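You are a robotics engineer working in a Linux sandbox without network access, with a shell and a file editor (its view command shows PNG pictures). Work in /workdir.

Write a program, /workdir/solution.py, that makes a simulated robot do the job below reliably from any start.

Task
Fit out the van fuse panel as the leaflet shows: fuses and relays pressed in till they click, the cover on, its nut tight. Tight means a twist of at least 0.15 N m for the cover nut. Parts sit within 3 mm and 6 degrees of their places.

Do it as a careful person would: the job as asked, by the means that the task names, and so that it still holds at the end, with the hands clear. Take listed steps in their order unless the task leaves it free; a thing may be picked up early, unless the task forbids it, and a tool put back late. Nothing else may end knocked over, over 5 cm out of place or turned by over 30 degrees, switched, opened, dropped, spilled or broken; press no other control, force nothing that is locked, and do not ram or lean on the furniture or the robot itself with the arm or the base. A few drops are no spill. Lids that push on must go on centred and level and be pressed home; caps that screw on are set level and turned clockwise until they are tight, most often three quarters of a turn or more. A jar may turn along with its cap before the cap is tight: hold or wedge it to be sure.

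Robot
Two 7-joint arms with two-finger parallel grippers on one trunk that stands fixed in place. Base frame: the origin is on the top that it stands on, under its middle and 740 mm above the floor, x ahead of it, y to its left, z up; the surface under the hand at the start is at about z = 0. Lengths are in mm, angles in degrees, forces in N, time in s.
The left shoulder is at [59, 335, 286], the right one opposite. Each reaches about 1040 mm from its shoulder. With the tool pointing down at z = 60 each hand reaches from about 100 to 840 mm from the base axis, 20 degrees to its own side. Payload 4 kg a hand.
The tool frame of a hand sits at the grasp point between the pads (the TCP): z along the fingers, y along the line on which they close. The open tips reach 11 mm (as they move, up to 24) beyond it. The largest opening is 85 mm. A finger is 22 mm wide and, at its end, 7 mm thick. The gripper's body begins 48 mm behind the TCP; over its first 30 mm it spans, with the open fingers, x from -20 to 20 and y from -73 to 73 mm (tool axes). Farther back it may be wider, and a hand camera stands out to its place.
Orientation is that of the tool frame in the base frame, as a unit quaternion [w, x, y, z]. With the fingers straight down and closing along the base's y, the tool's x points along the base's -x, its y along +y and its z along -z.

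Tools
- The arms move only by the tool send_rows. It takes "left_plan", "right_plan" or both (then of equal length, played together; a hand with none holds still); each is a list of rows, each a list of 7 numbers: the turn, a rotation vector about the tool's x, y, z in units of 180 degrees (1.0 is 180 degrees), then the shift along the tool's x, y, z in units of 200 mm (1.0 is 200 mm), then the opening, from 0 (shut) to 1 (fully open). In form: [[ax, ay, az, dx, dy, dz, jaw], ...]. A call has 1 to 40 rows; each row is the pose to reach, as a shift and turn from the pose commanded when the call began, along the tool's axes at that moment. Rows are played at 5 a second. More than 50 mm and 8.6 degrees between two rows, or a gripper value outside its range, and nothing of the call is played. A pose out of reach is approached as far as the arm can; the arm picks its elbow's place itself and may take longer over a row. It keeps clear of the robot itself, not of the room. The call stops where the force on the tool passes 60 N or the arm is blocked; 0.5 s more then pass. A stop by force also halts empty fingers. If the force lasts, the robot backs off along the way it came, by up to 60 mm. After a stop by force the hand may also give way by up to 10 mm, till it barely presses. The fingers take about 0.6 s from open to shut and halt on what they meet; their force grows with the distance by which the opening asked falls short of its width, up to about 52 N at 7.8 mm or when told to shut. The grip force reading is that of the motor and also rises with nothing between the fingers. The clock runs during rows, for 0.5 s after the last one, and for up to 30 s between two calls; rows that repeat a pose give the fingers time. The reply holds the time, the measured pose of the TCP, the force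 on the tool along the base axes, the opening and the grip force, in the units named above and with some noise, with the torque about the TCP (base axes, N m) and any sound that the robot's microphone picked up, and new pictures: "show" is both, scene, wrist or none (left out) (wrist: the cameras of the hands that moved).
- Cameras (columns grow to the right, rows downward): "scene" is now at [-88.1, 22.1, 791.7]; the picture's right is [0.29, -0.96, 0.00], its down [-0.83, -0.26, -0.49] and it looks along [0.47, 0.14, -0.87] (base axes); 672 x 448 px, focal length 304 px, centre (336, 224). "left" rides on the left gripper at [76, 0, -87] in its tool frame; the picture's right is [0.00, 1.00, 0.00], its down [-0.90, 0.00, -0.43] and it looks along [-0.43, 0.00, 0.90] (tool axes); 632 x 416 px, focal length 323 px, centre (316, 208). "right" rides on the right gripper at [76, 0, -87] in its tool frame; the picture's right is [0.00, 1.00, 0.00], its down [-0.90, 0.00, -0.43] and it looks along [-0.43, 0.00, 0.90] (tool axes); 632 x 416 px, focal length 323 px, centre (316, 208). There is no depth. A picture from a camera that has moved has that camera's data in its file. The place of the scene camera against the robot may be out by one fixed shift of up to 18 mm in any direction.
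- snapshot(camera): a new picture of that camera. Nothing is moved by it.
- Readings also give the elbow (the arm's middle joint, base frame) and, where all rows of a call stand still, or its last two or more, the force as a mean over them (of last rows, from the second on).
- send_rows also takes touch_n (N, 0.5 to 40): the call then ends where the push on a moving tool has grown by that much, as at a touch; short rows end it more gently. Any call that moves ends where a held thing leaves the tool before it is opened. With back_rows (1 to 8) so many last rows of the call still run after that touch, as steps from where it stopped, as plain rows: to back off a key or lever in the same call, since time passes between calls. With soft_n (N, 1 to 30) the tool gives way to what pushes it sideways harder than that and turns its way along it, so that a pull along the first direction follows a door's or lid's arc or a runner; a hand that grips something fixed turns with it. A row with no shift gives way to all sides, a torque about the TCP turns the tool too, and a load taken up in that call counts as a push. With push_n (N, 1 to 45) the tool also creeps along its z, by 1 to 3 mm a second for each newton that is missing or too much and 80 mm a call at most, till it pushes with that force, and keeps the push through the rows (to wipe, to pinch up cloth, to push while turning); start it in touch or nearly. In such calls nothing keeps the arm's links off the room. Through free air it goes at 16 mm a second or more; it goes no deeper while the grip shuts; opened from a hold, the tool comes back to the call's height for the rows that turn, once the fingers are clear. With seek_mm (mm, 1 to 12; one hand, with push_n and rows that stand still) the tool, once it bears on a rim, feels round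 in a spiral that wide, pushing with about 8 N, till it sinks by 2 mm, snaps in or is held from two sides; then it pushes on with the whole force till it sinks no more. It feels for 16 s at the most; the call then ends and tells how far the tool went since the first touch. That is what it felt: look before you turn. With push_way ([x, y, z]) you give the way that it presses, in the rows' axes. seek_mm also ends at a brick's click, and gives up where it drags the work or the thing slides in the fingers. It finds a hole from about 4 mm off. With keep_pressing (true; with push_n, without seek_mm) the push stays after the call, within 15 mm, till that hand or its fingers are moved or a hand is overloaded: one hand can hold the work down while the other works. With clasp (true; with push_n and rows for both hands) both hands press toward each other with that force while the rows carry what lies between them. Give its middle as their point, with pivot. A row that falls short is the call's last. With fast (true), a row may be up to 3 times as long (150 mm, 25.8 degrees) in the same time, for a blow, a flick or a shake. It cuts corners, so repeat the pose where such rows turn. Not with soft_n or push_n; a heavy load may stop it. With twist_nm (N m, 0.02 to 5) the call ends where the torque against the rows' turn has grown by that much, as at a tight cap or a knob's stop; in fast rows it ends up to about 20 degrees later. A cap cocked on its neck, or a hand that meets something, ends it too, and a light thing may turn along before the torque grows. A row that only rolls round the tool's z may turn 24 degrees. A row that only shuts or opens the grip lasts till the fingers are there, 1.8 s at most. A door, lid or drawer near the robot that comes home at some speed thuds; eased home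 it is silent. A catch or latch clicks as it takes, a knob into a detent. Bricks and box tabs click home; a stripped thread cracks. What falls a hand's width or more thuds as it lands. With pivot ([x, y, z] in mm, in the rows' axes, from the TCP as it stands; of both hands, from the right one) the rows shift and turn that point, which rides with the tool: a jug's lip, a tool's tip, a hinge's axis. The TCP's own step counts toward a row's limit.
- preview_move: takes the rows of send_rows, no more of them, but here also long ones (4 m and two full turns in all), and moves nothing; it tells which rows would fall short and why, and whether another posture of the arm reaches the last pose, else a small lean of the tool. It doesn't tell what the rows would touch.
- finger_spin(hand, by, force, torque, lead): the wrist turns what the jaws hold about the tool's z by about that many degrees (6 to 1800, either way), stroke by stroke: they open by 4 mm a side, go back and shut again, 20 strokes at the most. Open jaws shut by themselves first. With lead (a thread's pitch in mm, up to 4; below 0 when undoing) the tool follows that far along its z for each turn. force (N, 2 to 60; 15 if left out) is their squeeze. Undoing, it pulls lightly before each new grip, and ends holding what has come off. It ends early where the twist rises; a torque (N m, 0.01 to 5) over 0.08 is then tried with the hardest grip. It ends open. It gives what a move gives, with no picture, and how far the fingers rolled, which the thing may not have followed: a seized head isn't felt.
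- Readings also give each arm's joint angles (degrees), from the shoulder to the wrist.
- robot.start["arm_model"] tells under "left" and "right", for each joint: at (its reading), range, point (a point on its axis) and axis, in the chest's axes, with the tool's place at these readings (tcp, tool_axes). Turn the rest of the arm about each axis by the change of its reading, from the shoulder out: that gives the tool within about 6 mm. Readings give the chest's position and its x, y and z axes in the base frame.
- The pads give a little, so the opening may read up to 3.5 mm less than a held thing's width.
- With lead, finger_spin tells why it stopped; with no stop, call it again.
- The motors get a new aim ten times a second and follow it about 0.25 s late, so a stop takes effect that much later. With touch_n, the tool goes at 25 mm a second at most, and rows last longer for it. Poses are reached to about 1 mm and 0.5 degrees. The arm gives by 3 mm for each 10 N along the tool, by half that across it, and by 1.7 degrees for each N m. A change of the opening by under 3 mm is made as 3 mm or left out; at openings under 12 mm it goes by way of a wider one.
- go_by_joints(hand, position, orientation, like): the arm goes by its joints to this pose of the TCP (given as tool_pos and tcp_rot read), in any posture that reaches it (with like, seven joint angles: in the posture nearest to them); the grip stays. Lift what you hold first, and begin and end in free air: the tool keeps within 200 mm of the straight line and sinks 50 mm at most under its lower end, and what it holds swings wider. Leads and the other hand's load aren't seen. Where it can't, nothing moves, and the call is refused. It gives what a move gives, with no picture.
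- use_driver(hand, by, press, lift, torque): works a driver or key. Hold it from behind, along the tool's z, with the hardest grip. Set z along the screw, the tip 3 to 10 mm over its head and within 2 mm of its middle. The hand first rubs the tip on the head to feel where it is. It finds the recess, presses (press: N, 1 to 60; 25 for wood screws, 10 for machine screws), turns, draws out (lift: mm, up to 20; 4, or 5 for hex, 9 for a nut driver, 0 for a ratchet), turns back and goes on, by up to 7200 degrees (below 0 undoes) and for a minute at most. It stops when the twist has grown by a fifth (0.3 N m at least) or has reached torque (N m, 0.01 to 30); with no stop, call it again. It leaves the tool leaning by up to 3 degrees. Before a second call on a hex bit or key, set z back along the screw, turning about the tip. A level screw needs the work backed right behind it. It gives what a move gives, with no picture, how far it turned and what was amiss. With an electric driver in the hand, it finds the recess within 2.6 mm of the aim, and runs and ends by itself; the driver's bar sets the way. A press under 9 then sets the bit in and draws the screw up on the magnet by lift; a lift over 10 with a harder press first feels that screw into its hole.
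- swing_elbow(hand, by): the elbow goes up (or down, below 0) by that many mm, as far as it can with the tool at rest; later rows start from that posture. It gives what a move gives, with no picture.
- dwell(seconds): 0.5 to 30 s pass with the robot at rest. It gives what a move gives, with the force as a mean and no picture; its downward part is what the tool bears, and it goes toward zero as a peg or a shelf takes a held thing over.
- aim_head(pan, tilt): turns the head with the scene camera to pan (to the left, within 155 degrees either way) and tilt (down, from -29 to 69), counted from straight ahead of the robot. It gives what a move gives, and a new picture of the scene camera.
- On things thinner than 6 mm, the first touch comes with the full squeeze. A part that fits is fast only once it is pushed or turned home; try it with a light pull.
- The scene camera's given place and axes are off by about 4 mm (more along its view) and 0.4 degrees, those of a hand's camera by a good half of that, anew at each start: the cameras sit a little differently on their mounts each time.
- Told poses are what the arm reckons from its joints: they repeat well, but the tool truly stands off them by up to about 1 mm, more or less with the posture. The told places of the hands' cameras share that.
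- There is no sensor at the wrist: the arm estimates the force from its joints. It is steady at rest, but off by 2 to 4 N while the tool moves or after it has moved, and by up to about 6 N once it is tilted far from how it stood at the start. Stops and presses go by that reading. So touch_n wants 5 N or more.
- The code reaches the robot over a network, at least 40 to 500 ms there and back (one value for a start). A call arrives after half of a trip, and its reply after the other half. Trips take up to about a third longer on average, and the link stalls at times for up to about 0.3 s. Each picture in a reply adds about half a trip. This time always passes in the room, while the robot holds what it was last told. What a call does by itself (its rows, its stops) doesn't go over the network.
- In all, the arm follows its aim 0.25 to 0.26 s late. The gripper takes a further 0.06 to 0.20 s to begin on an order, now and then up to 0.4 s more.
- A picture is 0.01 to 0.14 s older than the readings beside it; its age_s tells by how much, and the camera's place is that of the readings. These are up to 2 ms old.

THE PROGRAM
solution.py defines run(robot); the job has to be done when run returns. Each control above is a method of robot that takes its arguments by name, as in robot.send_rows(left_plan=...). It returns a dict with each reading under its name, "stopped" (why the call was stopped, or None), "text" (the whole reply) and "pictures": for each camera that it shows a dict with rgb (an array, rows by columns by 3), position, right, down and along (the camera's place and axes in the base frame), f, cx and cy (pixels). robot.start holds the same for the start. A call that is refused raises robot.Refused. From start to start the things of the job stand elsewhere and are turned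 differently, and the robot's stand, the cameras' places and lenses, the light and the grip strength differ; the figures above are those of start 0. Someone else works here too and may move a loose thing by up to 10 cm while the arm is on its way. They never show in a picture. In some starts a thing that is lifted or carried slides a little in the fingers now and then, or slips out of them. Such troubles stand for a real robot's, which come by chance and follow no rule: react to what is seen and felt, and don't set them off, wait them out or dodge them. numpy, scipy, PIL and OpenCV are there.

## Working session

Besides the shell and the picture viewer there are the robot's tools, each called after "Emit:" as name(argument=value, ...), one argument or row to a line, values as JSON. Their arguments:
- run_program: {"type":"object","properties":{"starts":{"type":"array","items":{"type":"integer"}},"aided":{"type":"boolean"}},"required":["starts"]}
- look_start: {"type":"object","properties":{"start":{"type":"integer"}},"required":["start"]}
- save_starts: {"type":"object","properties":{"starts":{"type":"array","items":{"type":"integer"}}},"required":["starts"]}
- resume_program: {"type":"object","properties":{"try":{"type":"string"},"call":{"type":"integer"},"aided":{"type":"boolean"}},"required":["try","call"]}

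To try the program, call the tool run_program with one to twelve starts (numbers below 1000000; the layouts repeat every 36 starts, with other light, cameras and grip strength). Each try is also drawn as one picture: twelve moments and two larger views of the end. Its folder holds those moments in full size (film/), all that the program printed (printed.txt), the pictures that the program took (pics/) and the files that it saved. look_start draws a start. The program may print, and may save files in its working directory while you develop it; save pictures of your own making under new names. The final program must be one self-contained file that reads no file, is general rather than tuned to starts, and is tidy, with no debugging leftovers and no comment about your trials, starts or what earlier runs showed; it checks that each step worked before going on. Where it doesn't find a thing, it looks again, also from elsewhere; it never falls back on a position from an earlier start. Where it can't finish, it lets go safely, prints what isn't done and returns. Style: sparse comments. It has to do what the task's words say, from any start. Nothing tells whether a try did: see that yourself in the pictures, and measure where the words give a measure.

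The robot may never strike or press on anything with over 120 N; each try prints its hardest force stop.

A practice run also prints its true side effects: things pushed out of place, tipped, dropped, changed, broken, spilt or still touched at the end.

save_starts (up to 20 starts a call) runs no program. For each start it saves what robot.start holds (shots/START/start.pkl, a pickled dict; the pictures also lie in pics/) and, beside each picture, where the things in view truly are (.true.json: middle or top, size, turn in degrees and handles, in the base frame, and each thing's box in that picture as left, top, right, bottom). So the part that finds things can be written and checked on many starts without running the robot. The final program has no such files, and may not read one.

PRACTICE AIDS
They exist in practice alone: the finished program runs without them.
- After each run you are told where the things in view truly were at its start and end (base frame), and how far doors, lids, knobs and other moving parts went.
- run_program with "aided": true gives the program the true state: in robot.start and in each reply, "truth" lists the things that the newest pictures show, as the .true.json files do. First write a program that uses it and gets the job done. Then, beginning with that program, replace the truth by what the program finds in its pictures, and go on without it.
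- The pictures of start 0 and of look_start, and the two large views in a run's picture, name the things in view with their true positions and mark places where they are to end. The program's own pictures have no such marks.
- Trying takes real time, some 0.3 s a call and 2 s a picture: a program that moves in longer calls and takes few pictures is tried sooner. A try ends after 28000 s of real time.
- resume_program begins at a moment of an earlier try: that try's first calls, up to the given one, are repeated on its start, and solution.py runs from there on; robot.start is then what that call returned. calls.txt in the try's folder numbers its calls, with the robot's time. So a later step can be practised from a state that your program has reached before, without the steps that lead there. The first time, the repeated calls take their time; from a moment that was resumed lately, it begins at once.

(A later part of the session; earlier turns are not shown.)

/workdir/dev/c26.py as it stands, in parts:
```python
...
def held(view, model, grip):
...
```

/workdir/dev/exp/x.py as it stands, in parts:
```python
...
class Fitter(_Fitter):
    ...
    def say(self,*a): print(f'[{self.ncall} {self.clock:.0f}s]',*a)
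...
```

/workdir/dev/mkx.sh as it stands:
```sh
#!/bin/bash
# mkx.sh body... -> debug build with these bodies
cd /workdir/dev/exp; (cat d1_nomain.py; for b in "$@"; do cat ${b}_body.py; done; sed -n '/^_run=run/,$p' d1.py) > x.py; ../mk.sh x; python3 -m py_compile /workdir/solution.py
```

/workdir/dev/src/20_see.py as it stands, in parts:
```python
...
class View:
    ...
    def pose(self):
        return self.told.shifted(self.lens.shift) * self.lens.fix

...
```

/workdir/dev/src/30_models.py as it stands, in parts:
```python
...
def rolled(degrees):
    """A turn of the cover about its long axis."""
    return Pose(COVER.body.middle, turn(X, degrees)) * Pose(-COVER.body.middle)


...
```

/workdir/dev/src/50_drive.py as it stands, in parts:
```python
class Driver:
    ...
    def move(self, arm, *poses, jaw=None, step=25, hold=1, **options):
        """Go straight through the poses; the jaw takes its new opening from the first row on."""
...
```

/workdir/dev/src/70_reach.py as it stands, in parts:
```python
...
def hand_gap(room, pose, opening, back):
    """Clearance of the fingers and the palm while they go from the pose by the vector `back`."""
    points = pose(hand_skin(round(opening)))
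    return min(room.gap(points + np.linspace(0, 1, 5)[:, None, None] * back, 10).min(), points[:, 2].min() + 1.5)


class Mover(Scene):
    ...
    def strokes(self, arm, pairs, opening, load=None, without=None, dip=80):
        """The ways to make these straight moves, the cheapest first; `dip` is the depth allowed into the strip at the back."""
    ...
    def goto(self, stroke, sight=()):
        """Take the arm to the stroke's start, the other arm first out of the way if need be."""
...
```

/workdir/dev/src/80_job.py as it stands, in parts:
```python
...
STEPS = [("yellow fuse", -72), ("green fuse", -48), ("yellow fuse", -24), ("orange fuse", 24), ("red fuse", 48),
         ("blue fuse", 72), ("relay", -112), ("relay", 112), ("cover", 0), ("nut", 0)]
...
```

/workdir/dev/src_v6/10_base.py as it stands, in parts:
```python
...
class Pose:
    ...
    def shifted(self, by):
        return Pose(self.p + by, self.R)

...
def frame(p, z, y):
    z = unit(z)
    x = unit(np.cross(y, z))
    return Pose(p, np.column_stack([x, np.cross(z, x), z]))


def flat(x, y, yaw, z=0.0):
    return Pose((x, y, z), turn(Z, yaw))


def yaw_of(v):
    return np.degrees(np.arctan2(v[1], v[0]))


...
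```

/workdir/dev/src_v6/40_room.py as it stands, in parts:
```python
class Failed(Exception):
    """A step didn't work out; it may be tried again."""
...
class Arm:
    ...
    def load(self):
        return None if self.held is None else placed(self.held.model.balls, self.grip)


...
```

```bash
cd /workdir/dev/src; sed -n 251,500p 80_job*; cd ../exp; cat d1_nomain.py d3_body.py d4_body.py d5_body.py; sed -n '/^_run=run/,$p' d1.py
```

```text
    def enter(self, arm, home, fit, seek):
        """Lower the held thing into its seat, feeling for the way in if need be; tells whether it has found it."""
        self.snapped = False
        self.move(arm, home, step=2, touch_n=7)
        mouth = home.p[2] + np.clip(arm.pose.p[2] - home.p[2] - 2.2, fit.rim - 3.5, fit.rim - 1.2)
        for options in ({"hold": 7}, {"hold": 4, "seek_mm": seek}):
            if arm.pose.p[2] > mouth and not self.snapped:
                self.push(arm, 21 if fit.forces else 7, **options)
        inside = arm.pose.p[2] < mouth
        for newtons in (8, 11):
            if inside and not fit.forces and arm.pose.p[2] > home.p[2] + 2.5:
                rocked = [arm.aim.nudged(np.r_[0, 0, 0, 0, 0, np.radians(0.7 * k)]) for k in (0, 1, 2, 1, 0, -1, -2, -1, 0)]
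                self.push(arm, newtons, *rocked, hold=5)
        self.drive(arm, fit.forces if inside else ())
        if inside and arm.held.model is NUT:
            self.move(arm, arm.aim.shifted(-5 * Z), step=1, touch_n=6)
            if arm.pose.p[2] < home.p[2] - 3.2:  # with its collar up, the nut slips past the thread
                arm.grip = frame(arm.grip.p, -arm.grip.R[:, 2], Y)
                return False
        return self.snapped or inside if fit.forces else arm.pose.p[2] < home.p[2] + 2.5

    def drive(self, arm, forces, more=0):
        """Press with one force after the other till it clicks, giving way and stirring to free a jam; then ease off."""
        shift = np.zeros(3)
        for k, newtons in enumerate(forces):
            if not self.snapped:
                step = 0.25 * arm.force * (1, 1, 0) * (k > 0)
                ring = [arm.aim.shifted(step + 2 * turn(Z, a) @ X) for a in range(0, 361, 30) if k]
                self.push(arm, newtons, *ring, arm.aim.shifted(step), hold=4 if k else 8)
                shift += step
        if more and not self.snapped:
            self.move(arm, arm.aim.shifted(-GIVE * more * Z), step=1, hold=3)
        if arm.force[2] > 6:
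            self.push(arm, 3, arm.aim.shifted(-shift), hold=6)

    def feel(self, arm, point):
        """Come down on the point with the shut fingers until they touch; gives the tool's height for the point itself."""
        R = arm.aim.R
        end = Pose(point - R @ (-11 * np.clip(5 * R[2, 0], -1, 1), 0, tip_reach(0)), R)
        self.move(arm, end.shifted(16 * Z), jaw=0, step=10, hold=4)
        self.move(arm, end.shifted(-3 * Z), step=2, touch_n=8)
        return end.p[2]

    def press(self, arm, thing):
        """Press a fuse or relay home by its head; tells whether it is."""
        for more in (0, 9):
            home = self.feel(arm, thing.pose(thing.model.body.half * Z))
            if arm.pose.p[2] < home - 2:
                return False
            self.drive(arm, (45, 45), more)
            height = arm.pose.p[2] - home
            self.move(arm, arm.pose.shifted(15 * Z), step=8)
            if self.snapped:
                return True
        return abs(height) < 1

    def layings(self, arm, opening):
        """Strokes that lay the held thing on a free spot, first those where the hands reach it well."""
        model, grip, room = arm.held.model, arm.grip, self.room()
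        flips = [np.eye(3), turn(Z, 180)] + [turn(X, a) for a in {NUT: (180,), COVER: (90, 180, 270)}.get(model, ())]
        R = min((model.rests[0][0] @ flip @ grip.R.T for flip in flips), key=lambda R: R[2, 2])
        R = turn(np.cross(R[:, 2], -Z) + 1e-9, max(0, np.degrees(np.arccos(np.clip(-R[2, 2], -1, 1))) - 50)) @ R
        lowest = (np.vstack([grip(model.corners), hand_skin(round(arm.width))]) @ R[2]).min()
        reach = cdist(self.cells, [a.foot[0].p * (1, 1, 0) for a in self.free])
        costs = (np.maximum(340 - reach, 0) + np.maximum(reach - 600, 0)).sum(1) + 0.1 * norm(self.cells - arm.pose.p)
        costs += 4 * np.maximum(85 - room.gap(self.cells + 8 * Z), 0) + 4 * np.maximum(90 - self.inset(self.cells), 0)
        costs += 100 * np.maximum(0.6 - self.seen, 0) + 300 * (norm(self.cells - self.hint) < 60)
        for _ in range(25):
            spot, ends = self.cells[costs.argmin()], []
            costs[norm(self.cells - spot) < 50] = np.inf
            for yaw in range(0, 360, 30 if model is not COVER else 15):
                turned = turn(Z, yaw) @ R
                end = Pose(spot - (turned @ grip.p) * (1, 1, 0) + (1.5 - lowest) * Z, turned)
                balls = placed(model.balls, end * grip)
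                if (room.gap(balls[:, :3]) - balls[:, 3]).min() > 4 and self.inset(balls).min() > 45 \
                        and hand_gap(room, end, opening + 10, -80 * turned[:, 2]) > 1.5:
                    ends.append(end)
            yield from cheapest(self.strokes(arm, [(end.back(80), end) for end in ends], opening, arm.load()))

    def put_down(self, arm):
        """Lay the held thing on the table, if possible so that it can be taken from there to its seat."""
        thing, grip, opening = arm.held, arm.grip, min(arm.width + 14, FULL_OPEN)
        options = []
        for stroke in itertools.islice(self.layings(arm, opening), 40):
            plan = self.plan_pick(Thing(thing.name, thing.model, stroke.end * grip))
            options.append((plan.cost if plan else np.inf, stroke))
            if min(cost for cost, _ in options) < 100 + 8 * len(options):
                break
        if not options:
            raise Failed(f"there is no room to put the {thing.name} down")
        stroke = min(options, key=lambda option: option[0])[1]
        self.goto(stroke)
        self.notice(self.look(arm))
        balls = placed(thing.model.balls, stroke.end * grip)
        if (self.room().gap(balls[:, :3]) - balls[:, 3]).min() < 0 or hand_gap(self.room(), stroke.end, opening, 0 * Z) < 1:
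            raise Failed("the spot isn't free")
        self.move(arm, stroke.end.back(25), step=12, hold=0)
        self.move(arm, stroke.end, step=3, touch_n=8)
        self.move(arm, jaw=opening, hold=3)
        arm.held, thing.sharp, self.hint = None, 0.3, thing.pose.p
        self.move(arm, stroke.start, step=12)

    def lose(self, arm):
        """Look for a thing that has left the hand."""
        thing, self.hint = arm.held, arm.held.pose.p * (1, 1, 0)
        self.things.remove(thing)
        arm.held, self.seen[:], self.refuted, self.guesses = None, 0, [], [(thing.name, self.hint)]
        self.tumbled |= thing.model is COVER
        number = len(self.named(thing.name)) + 1
        self.move(arm, jaw=60, hold=3)
        self.notice(self.look(arm))
        self.notice(self.look())
        self.find(thing.name, self.hint, number)

    def fit(self, name, slot):
        self.slot, self.hint, self.misses, troubles = slot, self.panel.pose.p, [], 0
        self.deadline = self.clock + PATIENCE
        for _ in self.tries(40):
            arm = next((arm for arm in self.arms if arm.held), None)
            try:
                if arm and not arm.holds():
                    self.call("dwell", seconds=1.5)
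                if arm is None:
                    self.pick(name)
                elif arm.width < arm.jaw + 1.5:
                    self.lose(arm)
                elif troubles > (0 if name == "cover" and arm.grip.R[2, 2] < -0.5 else 2) or not arm.holds():
                    self.put_down(arm)
                    if slot:
                        self.study(name, self.panel.pose((slot, 0, BLOCK_TOP)))
                elif strokes := self.seatings(arm, arm.held, arm.grip):
                    return self.insert(strokes[0], troubles)
                elif grips := [(extra, grip) for extra, grip in self.taker_grips(self.other(arm), arm.held)
                               if hands_apart(arm.held.model, arm.grip, grip)]:
                    self.hand_over(arm, grips)
                    if name == "cover":
                        self.put_down(self.other(arm))
                else:
                    self.put_down(arm)
                troubles = 0
            except Failed as trouble:
                print(f"{trouble}; trying again")
                troubles += 1
                self.misses.append(self.attempt)
                if troubles % 3 == 0:
                    self.scan()
        raise Stuck(f"the {name} couldn't be fitted")

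    def plan_turning(self, nut):
        """The best stroke down to the nut, with the angle by which the hand can roll from there for its index."""
        ends = [Pose(nut.pose.p + (tip_reach(NUT_WIDTH) - 3) * Z, turn(Z, yaw) @ DOWN) for yaw in range(0, 360, 30)]
        room, options = self.room(nut), []
        for arm in self.arms:
            found = self.strokes(arm, [(end.back(70), end) for end in ends], 40, None, nut)
            Q, R, good, sweeps = np.array([s.q_end for s in found]), np.array([s.end.R for s in found]), True, 0
            for angle in range(15, 166, 15) if found else ():
                Q, reached = arm.chain.settle(Q, ends[0].p, R @ turn(Z, angle), 3)
                good &= reached & (arm.chain.slack(Q) > 8) & (room.clearance(arm.balls(Q)[:, :WRIST_END]) > 8)
                sweeps += 15 * good
            options += [s._replace(cost=s.cost - sweeps[k], index=int(sweeps[k]) - 15) for k, s in enumerate(found)]
        options = [stroke for stroke in options if stroke.index >= 30]
        if not options:
            raise Failed("no hand can turn the nut")
        return min(options, key=lambda s: s.cost)

    def tighten(self, nut):
        stroke = self.plan_turning(nut)
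        arm, sweep = stroke.arm, stroke.index
        self.goto(stroke, [(*stroke.end((0, 0, -120)), 125)])
        stud = self.panel_in(self.look(arm))(STUD_TOP * Z)
        end = Pose((*stud[:2], stroke.end.p[2]), stroke.end.R)
        self.move(arm, end.back(25), jaw=38, step=12, hold=2)
        self.move(arm, end, step=4, touch_n=10)
        try:
            for turned in range(0, 3600, sweep):
                if arm.width < 30:
                    self.move(arm, jaw=38, hold=2)
                self.move(arm, end.back(-min(NUT_LEAD * turned / 360, 5)), jaw=38)
                stop = self.call("finger_spin", hand=arm.name, by=sweep, force=20, torque=NUT_TWIST, lead=NUT_LEAD)["stopped"]
                arm.aim = arm.pose
                if arm.width < NUT_WIDTH - 5:
                    self.things.remove(nut)
                    self.seen[:], self.refuted = 0, []
                    raise Failed("the nut has come off")
                if stop:
                    break
            self.move(arm, jaw=40, hold=3)
            self.move(arm, arm.aim.shifted(25 * Z), step=12)
            if "twist" not in (stop or "") or self.feel(arm, stud) + 2 < arm.pose.p[2]:
                raise Failed("the nut isn't tight on the cover")
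        finally:
            self.move(arm, arm.pose.shifted(60 * Z), step=12)

    def secure(self):
        for _ in range(4):
            if not any(thing.name == "nut" and thing.fitted for thing in self.things):
                self.fit("nut", 0)
            try:
                return self.tighten(next(thing for thing in self.things if thing.name == "nut" and thing.fitted))
            except Failed as trouble:
                print(f"{trouble}; trying again")
                self.misses.append(self.attempt)
        raise Stuck("the nut couldn't be tightened")

    def retire(self):
        """Let go of whatever is held and take the hands clear."""
        for arm in self.arms:
            for _ in range(4):
                try:
                    if arm.held:
                        self.put_down(arm)
                    self.park(arm, np.array([(*self.panel.pose.p, 200)]))
                    break
                except Failed as trouble:
                    print(trouble)
                    self.misses.append(self.attempt)


def run(robot):
    fitter = Fitter(robot)
    left = [f"{name} at {slot} mm" if slot else name for name, slot in STEPS] + ["tightening the nut"]
    try:
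        fitter.survey()
        for step in STEPS:
            fitter.fit(*step)
            left.pop(0)
        fitter.secure()
        left.pop(0)
    except (Failed, Stuck) as trouble:
        print(trouble)
    except Exception as error:
        print(f"unforeseen trouble: {error!r}")
    if fitter.named("panel"):
        fitter.retire()
    print("Not done: " + ", ".join(left) if left else "The panel is fitted out.")

import time as _time
_Fitter=Fitter
import builtins
_LOG=[]
def print(*a):
    import traceback
    _LOG.append(' '.join(map(str,a))+(traceback.format_exc() if 'unforeseen' in str(a[0]) else ''))
def _yawerr(a,b,sym): return (yaw_of(a)-yaw_of(b)+sym/2)%sym-sym/2
class Fitter(_Fitter):
    clock=0; ncall=0; truth=[]
    def call(self,control,**a):
        try: r=super().call(control,**a)
        except Failed as e:
            self.say('REFUSED',e,{k:np.round(v,1) for k,v in a.items() if k in('like','position')},[x.q for x in self.arms]); raise
        self.clock=r.get('clock',self.clock); self.ncall+=1
        if r.get('truth') is not None and r.get('pictures'): self.truth=r['truth']
        extra=[l for l in r.get('text','').split('\n') if 'joints allow' not in l and not any(l.startswith(k) for k in('left_','right_','clock','chest','head pan','picture')) and l.strip()]
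        if r.get('stopped') or (extra and control!='snapshot') or 'push_n' in a:
            h=a.get('hand') or ('left' if 'left_plan' in a else 'right'); arm=self.arms[HANDS.index(h)]
            self.say('   .',control,h,{k:v for k,v in a.items() if k.endswith(('_n','_mm'))},'p',arm.pose.p,'F',arm.force,'w',arm.width,'|',' | '.join(extra).replace('the force on the tool changed by as much as was asked; the commanded pose now lies on the row\'s line, as far along as the tool got','touch')[:300])
        return r
    def say(self,*a): print(f'[{self.ncall} {self.clock:.0f}s]',*a)
    def err(self,t):
        T=[true_thing(x) for x in self.truth if x['name']!='brown fuse']
        T=[x for x in T if x.name==t.name]
        if not T: return 'no truth'
        x=min(T,key=lambda x:norm(x.pose.p-t.pose.p))
        ax=2 if t.model in(FUSE,RELAY) and abs(x.pose.R[2,2])<0.7 else 0
        return f'd {t.pose.p-x.pose.p} yaw {_yawerr(t.pose.R[:,ax],x.pose.R[:,ax],360 if ax==2 else 180):.1f}'
    def listing(self):
        for t in self.things:
            if not t.fitted: self.say('      ',t.name,t.pose.p,f'up {t.pose.R[2].round(1)} sharp {t.sharp:.2f} fit {t.fit:.2f}',self.err(t))
    def survey(self):
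        self.truth=self.robot.start.get('truth',[])
        t=_time.process_time(); super().survey(); self.truth=self.robot.start.get('truth',[])
        self.say('survey cpu',_time.process_time()-t,'panel',self.panel.pose.p,yaw_of(self.panel.pose.R[:,0]))
        for l in [self.head]+[a.lens for a in self.arms]: self.say('   fix',l.fix.p,np.degrees(l.fix.rotvec))
        self.listing()
    def fit(self,name,slot):
        self.say('=== FIT',name,slot); super().fit(name,slot)
    def grasp(self,plan,thing):
        self.say('grasp',thing.name,plan.arm.name,f'cost {plan.cost:.0f} tilt {np.degrees(np.arccos(-plan.end.R[2,2].clip(-1,1))):.0f} open {plan.index:.0f} sharp {thing.sharp:.2f} fit {thing.fit:.2f} up {thing.pose.R[2].round(1)}',thing.pose.p,self.err(thing))
        super().grasp(plan,thing); self.say('   width',plan.arm.width)
    def gauge(self,a):
        g=a.grip; v=super().gauge(a); h=a.grip; t=a.held
        T=[x for x in self.truth if x['name']=={'relay':'plug-in relay','nut':'cover nut','cover':'fuse cover'}.get(t.name,t.name)]
        c=(a.pose*g)((t.model.corners.min(0)+t.model.corners.max(0))/2)
        d=T and min(((np.array(x['centre'])-c)@a.pose.R for x in T),key=norm)
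        if h is not g or (T and norm(d)>2.2): self.say('gauge',a.name,*(('SLID',h.p-g.p,np.degrees(Pose(R=h.R@g.R.T).rotvec)) if h is not g else ()),'w',a.width,'| true shift',d,'down',-Z@a.pose.R)
        return v
    def study(self,name,point):
        self.say('STUDY',name,point); super().study(name,point)
        for t in self.named(name): self.say('      ',t.name,t.pose.p,f'up {t.pose.R[2].round(2)} sharp {t.sharp:.2f} fit {t.fit:.2f} studied {t.studied}',self.err(t))
    def press(self,arm,thing): self.say('PRESS'); return super().press(arm,thing)
    def scan(self): self.say('SCAN'); super().scan(); self.listing()
    def panel_in(self,view):
        p=super().panel_in(view); d=self.panel.pose.inv*p
        self.say('panel_in',d.p,np.degrees(d.rotvec[2]).round(2)); return p
    def hand_over(self,giver,grips):
        self.say('hand_over',giver.name); super().hand_over(giver,grips); self.say('   width',self.other(giver).width)
    def insert(self,stroke,seek):
        self.say('insert',stroke.arm.name); super().insert(stroke,seek); self.say('   done')
    def put_down(self,arm): self.say('PUT_DOWN',arm.name); super().put_down(arm)
    def lose(self,arm): self.say('LOSE',arm.name,arm.held.pose.p,'panel frame',self.panel.pose.inv(arm.held.pose.p)); super().lose(arm)
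    def park(self,arm,avoid): self.say('park',arm.name); super().park(arm,avoid)
    def look_at(self,point,*a,**k): self.say('look_at',np.array(point)); return super().look_at(point,*a,**k)
    def tighten(self,nut): self.say('tighten'); super().tighten(nut)
    def swing(self,arm,q,target=None):
        q0=arm.q
        try: ok=super().swing(arm,q,target)
        except Failed as e:
            if 'posture' in str(e): self.say('POSTURE from',q0,'to',q,'at',arm.q)
            raise
        if not ok: self.say('BUMP',arm.name,'from',q0,'to',q,'at',arm.q,arm.pose.apart(target or arm.chain.tool(q)),self.back and self.panel.pose.inv(arm.balls(arm.q)[0,[8,14,18],:3]).round().tolist())
        return ok
    records=[]
    def view(self,picture,arm=None):
        v=super().view(picture,arm)
        pic=dict(picture); pic['rgb']=cv2.imencode('.png',np.ascontiguousarray(picture['rgb']))[1]
        P=lambda p:None if p is None else (p.p,p.R)
        import sys; f=sys._getframe(1); stack=[]
        while f and len(stack)<6: stack.append(f.f_code.co_name); f=f.f_back
        self.records.append(dict(n=self.ncall,pic=pic,arm=arm and arm.name,stack=stack,truth=self.truth,slot=getattr(self,'slot',None),
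            shift=self.head.shift.copy(),fixes=[P(l.fix) for l in [self.head]+[a.lens for a in self.arms]],
            arms=[dict(q=a.q,pose=P(a.pose),width=a.width,grip=P(a.grip),held=a.held and self.things.index(a.held)) for a in self.arms],
            things=[dict(name=t.name,pose=P(t.pose),sharp=t.sharp,fit=t.fit,fitted=t.fitted,studied=t.studied) for t in self.things],table=self.table))
        return v
_Fitter2=Fitter
INJECT=('fuse','relay','nut')
class Fitter(_Fitter2):
    due=None; phase=None
    def fit(self,name,slot):
        self.dice=getattr(self,'dice',None) or np.random.default_rng(int(abs(self.robot.start['pictures']['scene']['rgb'].astype(int).sum())))
        self.armed=any(k in name for k in INJECT) and (name,slot) not in getattr(self,'had',[]); self.had=getattr(self,'had',[])+[(name,slot)]
        self.due=None; super().fit(name,slot)
    def grasp(self,plan,thing):
        super().grasp(plan,thing)
        if self.armed: self.armed=False; self.due=self.dice.choice(['swing','insert_swing','hover','low'],p=[.3,.35,.25,.1]); self.phase='swing'
    def insert(self,stroke,t):
        self.phase='insert_swing'
        if self.due=='swing': self.due='insert_swing'
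        super().insert(stroke,t)
    def drop(self,arm):
        self.say('DROP',self.due,arm.held.name,arm.held.pose.p,'panel frame',self.panel.pose.inv(arm.held.pose.p)); self.due=None
        jaw=arm.jaw; self.move(arm,jaw=arm.width+8,hold=2); self.move(arm,jaw=jaw,hold=3)
        raise Failed('something fell')
    def swing(self,arm,q,target=None):
        if arm.held and self.due==self.phase and self.due and target is not None:
            super().swing(arm,arm.q+(q-arm.q)*self.dice.uniform(0.15,0.98)); self.drop(arm)
        return super().swing(arm,q,target)
    def gauge(self,arm):
        if self.due in('hover','insert_swing') and self.phase=='insert_swing': self.drop(arm)
        return super().gauge(arm)
    def enter(self,arm,*a):
        if self.due: self.drop(arm)
        return super().enter(arm,*a)
_Fitter3=Fitter
STEPS[:]=STEPS[-2:]
INJECT=('cover',)
class Fitter(_Fitter3):
    fooled=False
    def grasp(self,plan,thing):
        super().grasp(plan,thing)
        if thing.name=='nut' and not self.fooled:
            self.fooled=True; arm=plan.arm; arm.grip=frame(arm.grip.p,-arm.grip.R[:,2],Y); self.say('FOOLED')
    def enter(self,arm,home,*a):
        r=super().enter(arm,home,*a); self.say('enter',r,arm.pose.p[2]-home.p[2],[(t['centre'],t['tilt']) for t in self.truth if t['name']=='cover nut']); return r
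INJECT=('cover',)
PATIENCE=900
_run=run
def run(robot):
    try: _run(robot)
    finally:
        pickle.dump(Fitter.records,open('records.pkl','wb')); open('log.txt','w').write('\n'.join(_LOG)+'\n')
        builtins.print(sum('trying again' in l for l in _LOG),'retries;',_LOG[-1][:200])
```

```bash
cd /workdir; cat dev/src/[1-8]*.py > solution.py; python3 -m py_compile solution.py; wc solution.py; cp -r dev/src dev/src_v7; ls runs | tail -5
```

```text
  2110  13908 110176 solution.py
039_start30
040_start10
040_start24
040_start27
040_start30
```

Emit:
run_program(
  starts=[101,114],
)

```text
start 101: the program ran to its end; ended at 1044 s after 379 calls; force stops 0; side effects: none; picture: runs/041_start101/film.png
truly, at the start (base frame, mm): fuse cover middle [392.0, 330.0, 18.0], turned -92.0 degrees; yellow fuse middle [241.0, 405.0, 5.0], turned 71.0 degrees; green fuse middle [312.0, 541.0, 5.0], turned -148.0 degrees; yellow fuse middle [106.0, 215.0, 5.0], turned 62.0 degrees; orange fuse middle [322.0, 411.0, 5.0], turned -155.0 degrees; red fuse middle [314.0, 216.0, 5.0], turned -142.0 degrees; blue fuse middle [307.0, 290.0, 5.0], turned -165.0 degrees; plug-in relay middle [69.0, 84.0, 14.0], turned -58.0 degrees; plug-in relay middle [28.0, -219.0, 14.0], turned -14.0 degrees; cover nut middle [303.0, 486.0, 7.0], turned 6.0 degrees; leaflet middle [573.0, 58.0, 133.0], turned -83.0 degrees; fuse holder middle [160.0, 500.0, 8.0], turned -90.0 degrees; relay holder middle [160.0, -110.0, 8.0], turned -90.0 degrees
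truly, at the end (base frame, mm): fuse cover middle [195.0, 151.0, 44.0], turned 90.0 degrees; yellow fuse middle [196.0, 222.0, 34.0], turned 90.0 degrees; green fuse middle [195.0, 198.0, 34.0], turned 90.0 degrees; yellow fuse middle [196.0, 174.0, 34.0], turned 90.0 degrees; orange fuse middle [196.0, 126.0, 34.0], turned 90.0 degrees; red fuse middle [196.0, 102.0, 34.0], turned 90.0 degrees; blue fuse middle [196.0, 78.0, 34.0], turned 90.0 degrees; plug-in relay middle [196.0, 262.0, 37.0], turned 90.0 degrees; plug-in relay middle [196.0, 38.0, 38.0], turned -90.0 degrees; cover nut middle [195.0, 150.0, 69.0], turned -35.0 degrees; fuse holder middle [160.0, 500.0, 8.0], turned -90.0 degrees
the blue fuse wasn't where the fingers went; trying again
the left arm took another posture; trying again
The panel is fitted out.

start 114: the program ran to its end; ended at 946 s after 345 calls; force stops 1, the hardest at 60 N; side effects: none; picture: runs/041_start114/film.png
truly, at the start (base frame, mm): fuse cover middle [362.0, -155.0, 18.0], turned 95.0 degrees; yellow fuse middle [115.0, -35.0, 5.0], turned 95.0 degrees; green fuse middle [445.0, 10.0, 5.0], turned -36.0 degrees; yellow fuse middle [411.0, 276.0, 5.0], turned 132.0 degrees; orange fuse middle [316.0, 299.0, 5.0], turned -92.0 degrees; red fuse middle [272.0, 63.0, 5.0], turned -122.0 degrees; blue fuse middle [284.0, 135.0, 5.0], turned 145.0 degrees; plug-in relay middle [286.0, -565.0, 14.0], turned -160.0 degrees; plug-in relay middle [371.0, -378.0, 14.0], turned -166.0 degrees; cover nut middle [450.0, 125.0, 7.0], turned -73.0 degrees; leaflet middle [611.0, -103.0, 133.0], turned -90.0 degrees; brown fuse middle [210.0, 150.0, 20.0], turned -90.0 degrees; fuse holder middle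 [210.0, 150.0, 8.0], turned -90.0 degrees
truly, at the end (base frame, mm): fuse cover middle [245.0, -200.0, 44.0], turned 90.0 degrees; yellow fuse middle [245.0, -176.0, 34.0], turned 90.0 degrees; green fuse middle [245.0, -152.0, 34.0], turned 90.0 degrees; yellow fuse middle [245.0, -128.0, 34.0], turned 90.0 degrees; orange fuse middle [245.0, -224.0, 34.0], turned 90.0 degrees; red fuse middle [245.0, -248.0, 34.0], turned 90.0 degrees; blue fuse middle [245.0, -272.0, 34.0], turned 90.0 degrees; plug-in relay middle [245.0, -88.0, 37.0], turned -90.0 degrees; plug-in relay middle [246.0, -312.0, 37.0], turned -90.0 degrees; cover nut middle [245.0, -200.0, 69.0], turned -131.0 degrees; relay holder middle [210.0, -460.0, 8.0], turned -90.0 degrees; brown fuse middle [210.0, 150.0, 20.0], turned -90.0 degrees
the yellow fuse wasn't where the fingers went; trying again
The panel is fitted out.
```

View /workdir/runs/041_start101/film.png

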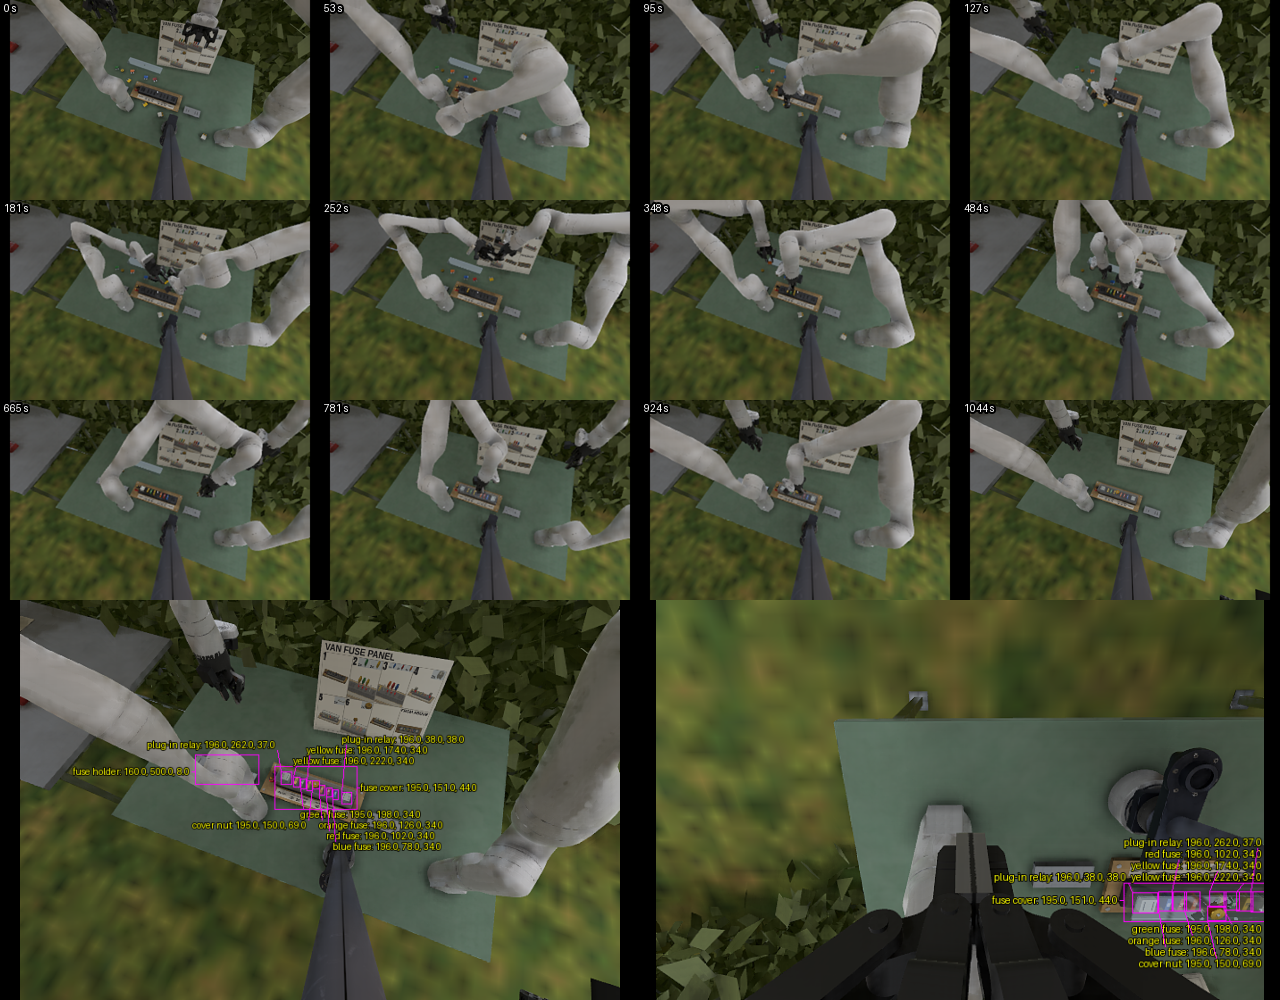

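```bash
cd /workdir; ls runs/041_start101; grep -n -i "touch\|force\|leant\|thud" runs/041_start101/calls.txt | head -40; head -30 runs/041_start101/calls.txt | cut -c1-250
```

```text
calls.txt
film
film.png
pics
printed.txt
solution.py
1 10.5 s go_by_joints
2 10.6 s snapshot
3 14.2 s go_by_joints
4 15.6 s go_by_joints
5 16.9 s go_by_joints
6 23.4 s go_by_joints
7 23.5 s snapshot
8 26.2 s go_by_joints
9 28.7 s go_by_joints
10 28.9 s snapshot
11 32.5 s go_by_joints
12 34.5 s go_by_joints
13 36.4 s go_by_joints
14 38.8 s go_by_joints
15 39.0 s snapshot
16 53.4 s go_by_joints
17 53.5 s snapshot
18 55.5 s go_by_joints
19 57.8 s go_by_joints
20 59.8 s go_by_joints
21 59.9 s snapshot
22 60.2 s snapshot
23 78.5 s go_by_joints
24 78.7 s snapshot
25 84.6 s go_by_joints
26 84.8 s snapshot
27 90.2 s go_by_joints
28 90.4 s snapshot
29 95.2 s go_by_joints
30 95.3 s snapshot
```

```bash
cd /workdir; ls runs/041_start101/pics | head -80 | tr '\n' ' '; echo; cat dev/mk.sh; cat dev/q.sh; cat dev/p.py; cat dev/data.py | head -80; cat dev/m6.py
```

```text
000_left.json 000_left.png 000_right.json 000_right.png 000_scene.json 000_scene.png 003_left.json 003_left.png 010_left.json 010_left.png 014_left.json 014_left.png 020_right.json 020_right.png 023_right.json 023_right.png 028_right.json 028_right.png 029_scene.json 029_scene.png 032_left.json 032_left.png 035_right.json 035_right.png 038_right.json 038_right.png 040_right.json 040_right.png 046_left.json 046_left.png 055_right.json 055_right.png 064_right.json 064_right.png 071_left.json 071_left.png 082_left.json 082_left.png 093_right.json 093_right.png 105_left.json 105_left.png 113_left.json 113_left.png 127_right.json 127_right.png 138_left.json 138_left.png 145_left.json 145_left.png 160_right.json 160_right.png 171_left.json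 171_left.png 182_left.json 182_left.png 194_right.json 194_right.png 205_right.json 205_right.png 211_right.json 211_right.png 224_left.json 224_left.png 236_right.json 236_right.png 246_right.json 246_right.png 248_right.json 248_right.png 255_right.json 255_right.png 262_right.json 262_right.png 274_left.json 274_left.png 286_right.json 286_right.png 294_right.json 294_right.png 
#!/bin/bash
# mk.sh exp  -> solution.py = src + common + exp
cd /workdir; cat dev/src/[1-8]*.py dev/exp/common.py dev/exp/$1.py > solution.py
#!/bin/bash
# q.sh run [width] : terse log
python3 /workdir/dev/p.py $1 'park|panel_in|width|look_at|fix|finger_spin|hand_over|insert (l|r)|done|LOSE|something fell;|studied False|\]        [a-z ]+\[[^]]*\] up \[[^]]*\] sharp [0-9.]+ fit [0-9.]+ (d|no)|push_n|touch$|gauge [a-z]+ w' | awk '/FIT/{f=1} f' | sed -E 's/ +/ /g; s/ sharp [0-9.]+//; s/; trying again//' | cut -c1-${2:-130} | uniq -c | sed -E 's/^ +1 //'
import sys,re,glob
d=sys.argv[1]+('' if 'start' in sys.argv[1] else '*'); f=(glob.glob(f'/workdir/runs/{d}/log.txt')+glob.glob(f'/workdir/runs/{d}/printed.txt'))[0]
last=None; out=[]
for l in open(f):
    l=l.rstrip(); m=re.search(r'\| hardest press of base, trunk or arm so far: (\d+) N',l)
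    new=m and m.group(1)!=last
    if m: last=m.group(1)
    l=re.sub(r'\| hardest press of base, trunk or arm so far: \d+ N ?','',l); l=re.sub(r'\| stops so far: \d+(, the hardest at \d+ N)? ?','',l)
    l=l.replace(' (the readings are from after the stop); the commanded pose is now the measured one','')
    if new: l+=f' <<<PRESS {last}'
    if '   . ' in l and not new and '|' not in l and 'push_n' not in l: continue
    if len(sys.argv)>2 and re.search(sys.argv[2],l): continue
    print(l[:210])
from dl import *
exec(open('/workdir/dev/exp/common.py').read())
def load(s):
    st=pickle.load(open(f'/workdir/shots/{s}/start.pkl','rb'))
    T={c:json.load(open(f'/workdir/shots/{s}/pics/000_{c}.true.json'))['things'] for c in ('scene','left','right')}
    allt={}
    for c in T:
        for t in T[c]: allt[(t['name'],tuple(t['centre']))]=t
    return st,T,list(allt.values())
def panel_guess(things):
    h=[t for t in things if t['name']=='fuse holder']; r=[t for t in things if t['name']=='relay holder']
    return h,r
class Rob:
    class Refused(Exception): pass
def setup(s,cls=None):
    S,T,A=load(s); r=Rob(); r.start=S; D=(cls or Scene)(r)
    V=[D.view(S['pictures'][c],a) for c,a in zip(('scene','left','right'),[None]+D.arms)]
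    return D,V,[true_thing(t) for t in A]
def yawerr(a,b,sym): return (yaw_of(a)-yaw_of(b)+sym/2)%sym-sym/2
def boxes(im,v,things,col,s=1):
    for t in things:
        bs=t.model.boxes
        if t.model is LEAFLET: segs=[(np.array((x,y,0.)),np.array((x,38,265.))) for x in(-210,210) for y in(-96,96)]+[(np.array((-210,y,z)),np.array((210,y,z))) for y,z in((96,0.),(-96,0.),(38,265.))]
        else: segs=[e[:2] for b in (bs if t.model in(FUSE,RELAY) else [t.model.body]) for e in b.edges()]
        for a,b in segs:
            P=t.pose(np.array([a,b]))
            if v.pose.inv(P)[:,2].min()<20: continue
            uv=((v.project(P)+.5)*s-.5)*16
            cv2.line(im,*[tuple(int(c) for c in np.clip(u,-99999,99999)) for u in uv],col,1,cv2.LINE_AA,4)
    return im
def pic(v,s=1): return cv2.resize(np.clip(v.colour[:,:,::-1]*110,0,255).astype('u1'),None,fx=s,fy=s,interpolation=cv2.INTER_CUBIC)
MODELS={**{k:v[0] for k,v in SMALL.items()},**{k:v[0] for k,v in LARGE.items()}}
class Replay:
    def __init__(self,run,cls=None):
        d=(glob.glob(f'/workdir/runs/{run}')+glob.glob(f'/workdir/runs/{run}*'))[0]; self.s=int(d.split('start')[-1]); self.rec=pickle.load(open(d+'/records.pkl','rb'))
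        r=Rob(); r.start=load(self.s%36)[0]; self.D=(cls or Fitter)(r)
    def at(self,i,fixes=None):
        r=self.rec[i]; D=self.D; D.things=[]
        for t in r['things']:
            x=Thing(t['name'],MODELS[t['name']],Pose(*t['pose']),t['sharp'],t['fit']); x.fitted=t['fitted']; x.studied=t.get('studied',False); D.things.append(x)
        for l,f in zip([D.head]+[a.lens for a in D.arms],fixes or r['fixes']): l.fix=Pose(*f)
        D.head.shift=r.get('shift',np.zeros(3))
        for a,s in zip(D.arms,r['arms']):
            a.q,a.pose,a.width=s['q'],Pose(*s['pose']),s['width']; a.aim=a.pose; a.held=None if s['held'] is None else D.things[s['held']]; a.grip=s['grip'] and Pose(*s['grip'])
        if r['table'] is not None and D.cells is None and i>5:
            D.table=r['table']; D.cells=CELLS[D.inset(CELLS)>0]; D.seen=np.zeros(len(D.cells))
        D.slot=r['slot']; pic=dict(r['pic']); pic['rgb']=cv2.imdecode(pic['rgb'],1)
        v=D.view(pic,r['arm'] and D.arms[HANDS.index(r['arm'])]); v.truth=r['truth']; v.n=r['n']; v.raw=Pose(pic['position'],v.told.R); return v
import mock
from mock import *
class M(Mock):
    def study(self,name,point):
        for t in self.named(name): t.studied=True
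for s in eval(sys.argv[1]):
  for roll in (180,90):
    R=mock.R=MockRobot(s); F=M(R); R.F=F; t0=time.time()
    try:
        F.survey(); F.tumbled=True
        F.things=[t for t in F.things if t.model not in (FUSE,RELAY)]
        for n,x in STEPS[:8]:
            m=SMALL[n][0]; t=Thing(n,m,F.panel.pose*seats(m,x)[0],9,1); t.fitted=True; F.things.append(t)
        c=F.named('cover')
        if not c: builtins.print(s,'no cover'); continue
        c=c[0]; c.pose=(c.pose*rolled(roll)).shifted(10*Z*(roll==90))
        F.fit('cover',0)
    except Stuck as e: R.log.append(f'STUCK({e})')
    except Exception as e: R.log.append('EXC '+traceback.format_exc()[-700:])
    builtins.print(s,roll,f'cpu {time.time()-t0:.0f}s exposed {R.exposed} deep {R.deep[0]}',' '.join(R.log)[:400],flush=True)
```

```bash
cd /workdir/dev; cat > exp/d6_body.py <<'EOF'
_Fitter6=Fitter
STEPS[:]=STEPS[-2:]
PATIENCE=1200
MODE='flip'
class Fitter(_Fitter6):
    fooled=False; tricked=False
    def grasp(self,plan,thing):
        super().grasp(plan,thing); arm=plan.arm
        if thing.name=='nut' and not self.fooled:
            self.fooled=True; arm.grip=frame(arm.grip.p,-arm.grip.R[:,2],Y); self.say('FOOLED')
        if thing.name=='cover' and not self.tricked:
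            self.tricked=True
            if MODE=='flip':
                self.tumbled=True; arm.grip=arm.grip*rolled(180); self.say('TRICKED')
            else:
                room=self.room(); opts=[]
                for dx,dy,yaw,r in itertools.product((0,-40,40),(0,-40,40),(0,20,-20),(72,-72)):
                    p=flat(*(thing.pose.p[:2]+(dx,dy)),yaw_of(thing.pose.R[:,0])+yaw,75)*rolled(r)
                    e=p*arm.grip.inv
                    if hand_gap(room,e,85,60*Z)>3: opts.append((e.shifted(60*Z),e))
                S=self.strokes(arm,opts,85,arm.load())
                self.say('SIDE',len(opts),len(S))
                self.goto(S[0]); self.move(arm,S[0].end,step=10)
                jaw=arm.jaw; self.move(arm,jaw=85,hold=4); self.move(arm,S[0].start,step=10); self.move(arm,jaw=jaw,hold=3)
                raise Failed('something fell')
    def enter(self,arm,home,*a):
        r=super().enter(arm,home,*a); self.say('enter',r,arm.pose.p[2]-home.p[2],[(t['centre'],t['tilt']) for t in self.truth if t['name']==('cover nut' if arm.held.name=='nut' else 'fuse cover')]); return r
    def study(self,name,point):
        super().study(name,point); self.say('   truth',[(t['centre'],t.get('tilt')) for t in self.truth if t['name']==('cover nut' if name=='nut' else 'fuse cover')])
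EOF
./mkx.sh d6
```

```text
(no output)
```

Emit:
run_program(
  starts=[24,30,3],
  aided=true,
)

```text
start 24: the program ran to its end; ended at 757 s after 260 calls; force stops 0; side effects: none; picture: runs/042_start24/film.png
truly, at the start (base frame, mm): fuse cover middle [243.0, 125.0, 18.0], turned 57.0 degrees; yellow fuse middle [335.0, 619.0, 5.0], turned -38.0 degrees; green fuse middle [588.0, 432.0, 5.0], turned -74.0 degrees; yellow fuse middle [362.0, 315.0, 5.0], turned -97.0 degrees; orange fuse middle [598.0, 612.0, 5.0], turned -70.0 degrees; red fuse middle [412.0, 210.0, 5.0], turned 47.0 degrees; plug-in relay middle [-45.0, 268.0, 14.0], turned -156.0 degrees; plug-in relay middle [55.0, 84.0, 14.0], turned -166.0 degrees; cover nut middle [491.0, 366.0, 7.0], turned 17.0 degrees; leaflet middle [512.0, 32.0, 133.0], turned -137.0 degrees; brown fuse middle [467.0, 594.0, 20.0], turned -135.0 degrees; fuse holder middle [467.0, 594.0, 8.0], turned -135.0 degrees
truly, at the end (base frame, mm): fuse cover middle [244.0, 322.0, 44.0], turned 45.0 degrees; yellow fuse middle [335.0, 619.0, 5.0], turned -38.0 degrees; green fuse middle [588.0, 432.0, 5.0], turned -74.0 degrees; yellow fuse middle [362.0, 315.0, 5.0], turned -97.0 degrees; orange fuse middle [598.0, 612.0, 5.0], turned -70.0 degrees; red fuse middle [412.0, 210.0, 5.0], turned 47.0 degrees; blue fuse middle [238.0, 587.0, 5.0], turned 19.0 degrees; plug-in relay middle [-45.0, 268.0, 14.0], turned -156.0 degrees; plug-in relay middle [55.0, 84.0, 14.0], turned -166.0 degrees; cover nut middle [244.0, 322.0, 69.0], turned 148.0 degrees; brown fuse middle [467.0, 594.0, 20.0], turned -135.0 degrees; fuse holder middle [467.0, 594.0, 8.0], turned -135.0 degrees
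3 retries; The panel is fitted out.

start 30: the program ran to its end; ended at 692 s after 205 calls; force stops 0; side effects: none; picture: runs/042_start30/film.png
truly, at the start (base frame, mm): fuse cover middle [436.0, -283.0, 18.0], turned 84.0 degrees; yellow fuse middle [87.0, -92.0, 5.0], turned -66.0 degrees; green fuse middle [322.0, -95.0, 5.0], turned 93.0 degrees; yellow fuse middle [99.0, 191.0, 5.0], turned -19.0 degrees; orange fuse middle [271.0, 164.0, 5.0], turned 161.0 degrees; red fuse middle [357.0, 140.0, 5.0], turned -49.0 degrees; blue fuse middle [317.0, 67.0, 5.0], turned -18.0 degrees; plug-in relay middle [347.0, -388.0, 14.0], turned -94.0 degrees; cover nut middle [160.0, 43.0, 7.0], turned -162.0 degrees; leaflet middle [628.0, -101.0, 133.0], turned -84.0 degrees; relay holder middle [210.0, -410.0, 8.0], turned -90.0 degrees; brown fuse middle [210.0, 200.0, 20.0], turned -90.0 degrees
truly, at the end (base frame, mm): fuse cover middle [246.0, -150.0, 44.0], turned -90.0 degrees; yellow fuse middle [87.0, -92.0, 5.0], turned -66.0 degrees; green fuse middle [322.0, -95.0, 5.0], turned 93.0 degrees; yellow fuse middle [99.0, 191.0, 5.0], turned -19.0 degrees; orange fuse middle [271.0, 164.0, 5.0], turned 161.0 degrees; red fuse middle [357.0, 140.0, 5.0], turned -49.0 degrees; blue fuse middle [317.0, 67.0, 5.0], turned -18.0 degrees; plug-in relay middle [250.0, -523.0, 14.0], turned 132.0 degrees; plug-in relay middle [347.0, -388.0, 14.0], turned -94.0 degrees; cover nut middle [245.0, -150.0, 69.0], turned 180.0 degrees; leaflet middle [628.0, -101.0, 133.0], turned -84.0 degrees; brown fuse middle [210.0, 200.0, 20.0], turned -90.0 degrees; fuse holder middle [210.0, 200.0, 8.0], turned -90.0 degrees; relay holder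 middle [210.0, -410.0, 8.0], turned -90.0 degrees
1 retries; The panel is fitted out.

start 3: the program ran to its end; ended at 729 s after 224 calls; force stops 0; side effects: none; picture: runs/042_start3/film.png
truly, at the start (base frame, mm): fuse cover middle [336.0, -214.0, 18.0], turned 110.0 degrees; green fuse middle [293.0, 184.0, 5.0], turned -173.0 degrees; yellow fuse middle [69.0, -61.0, 5.0], turned 3.0 degrees; orange fuse middle [407.0, 178.0, 5.0], turned 135.0 degrees; red fuse middle [326.0, 27.0, 5.0], turned 119.0 degrees; blue fuse middle [392.0, 24.0, 5.0], turned -134.0 degrees; plug-in relay middle [221.0, -321.0, 14.0], turned -167.0 degrees; cover nut middle [227.0, 182.0, 7.0], turned -46.0 degrees; leaflet middle [581.0, -92.0, 133.0], turned -97.0 degrees; brown fuse middle [160.0, 300.0, 20.0], turned -90.0 degrees; relay holder middle [160.0, -310.0, 8.0], turned -90.0 degrees; fuse holder middle [160.0, 300.0, 8.0], turned -90.0 degrees
truly, at the end (base frame, mm): fuse cover middle [196.0, -51.0, 44.0], turned 90.0 degrees; green fuse middle [293.0, 184.0, 5.0], turned -173.0 degrees; yellow fuse middle [69.0, -61.0, 5.0], turned 3.0 degrees; orange fuse middle [407.0, 178.0, 5.0], turned 135.0 degrees; red fuse middle [326.0, 27.0, 5.0], turned 119.0 degrees; blue fuse middle [392.0, 24.0, 5.0], turned -134.0 degrees; plug-in relay middle [144.0, -396.0, 14.0], turned 36.0 degrees; plug-in relay middle [221.0, -321.0, 14.0], turned -167.0 degrees; cover nut middle [195.0, -50.0, 69.0], turned 60.0 degrees; relay holder middle [160.0, -310.0, 8.0], turned -90.0 degrees
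3 retries; The panel is fitted out.
```

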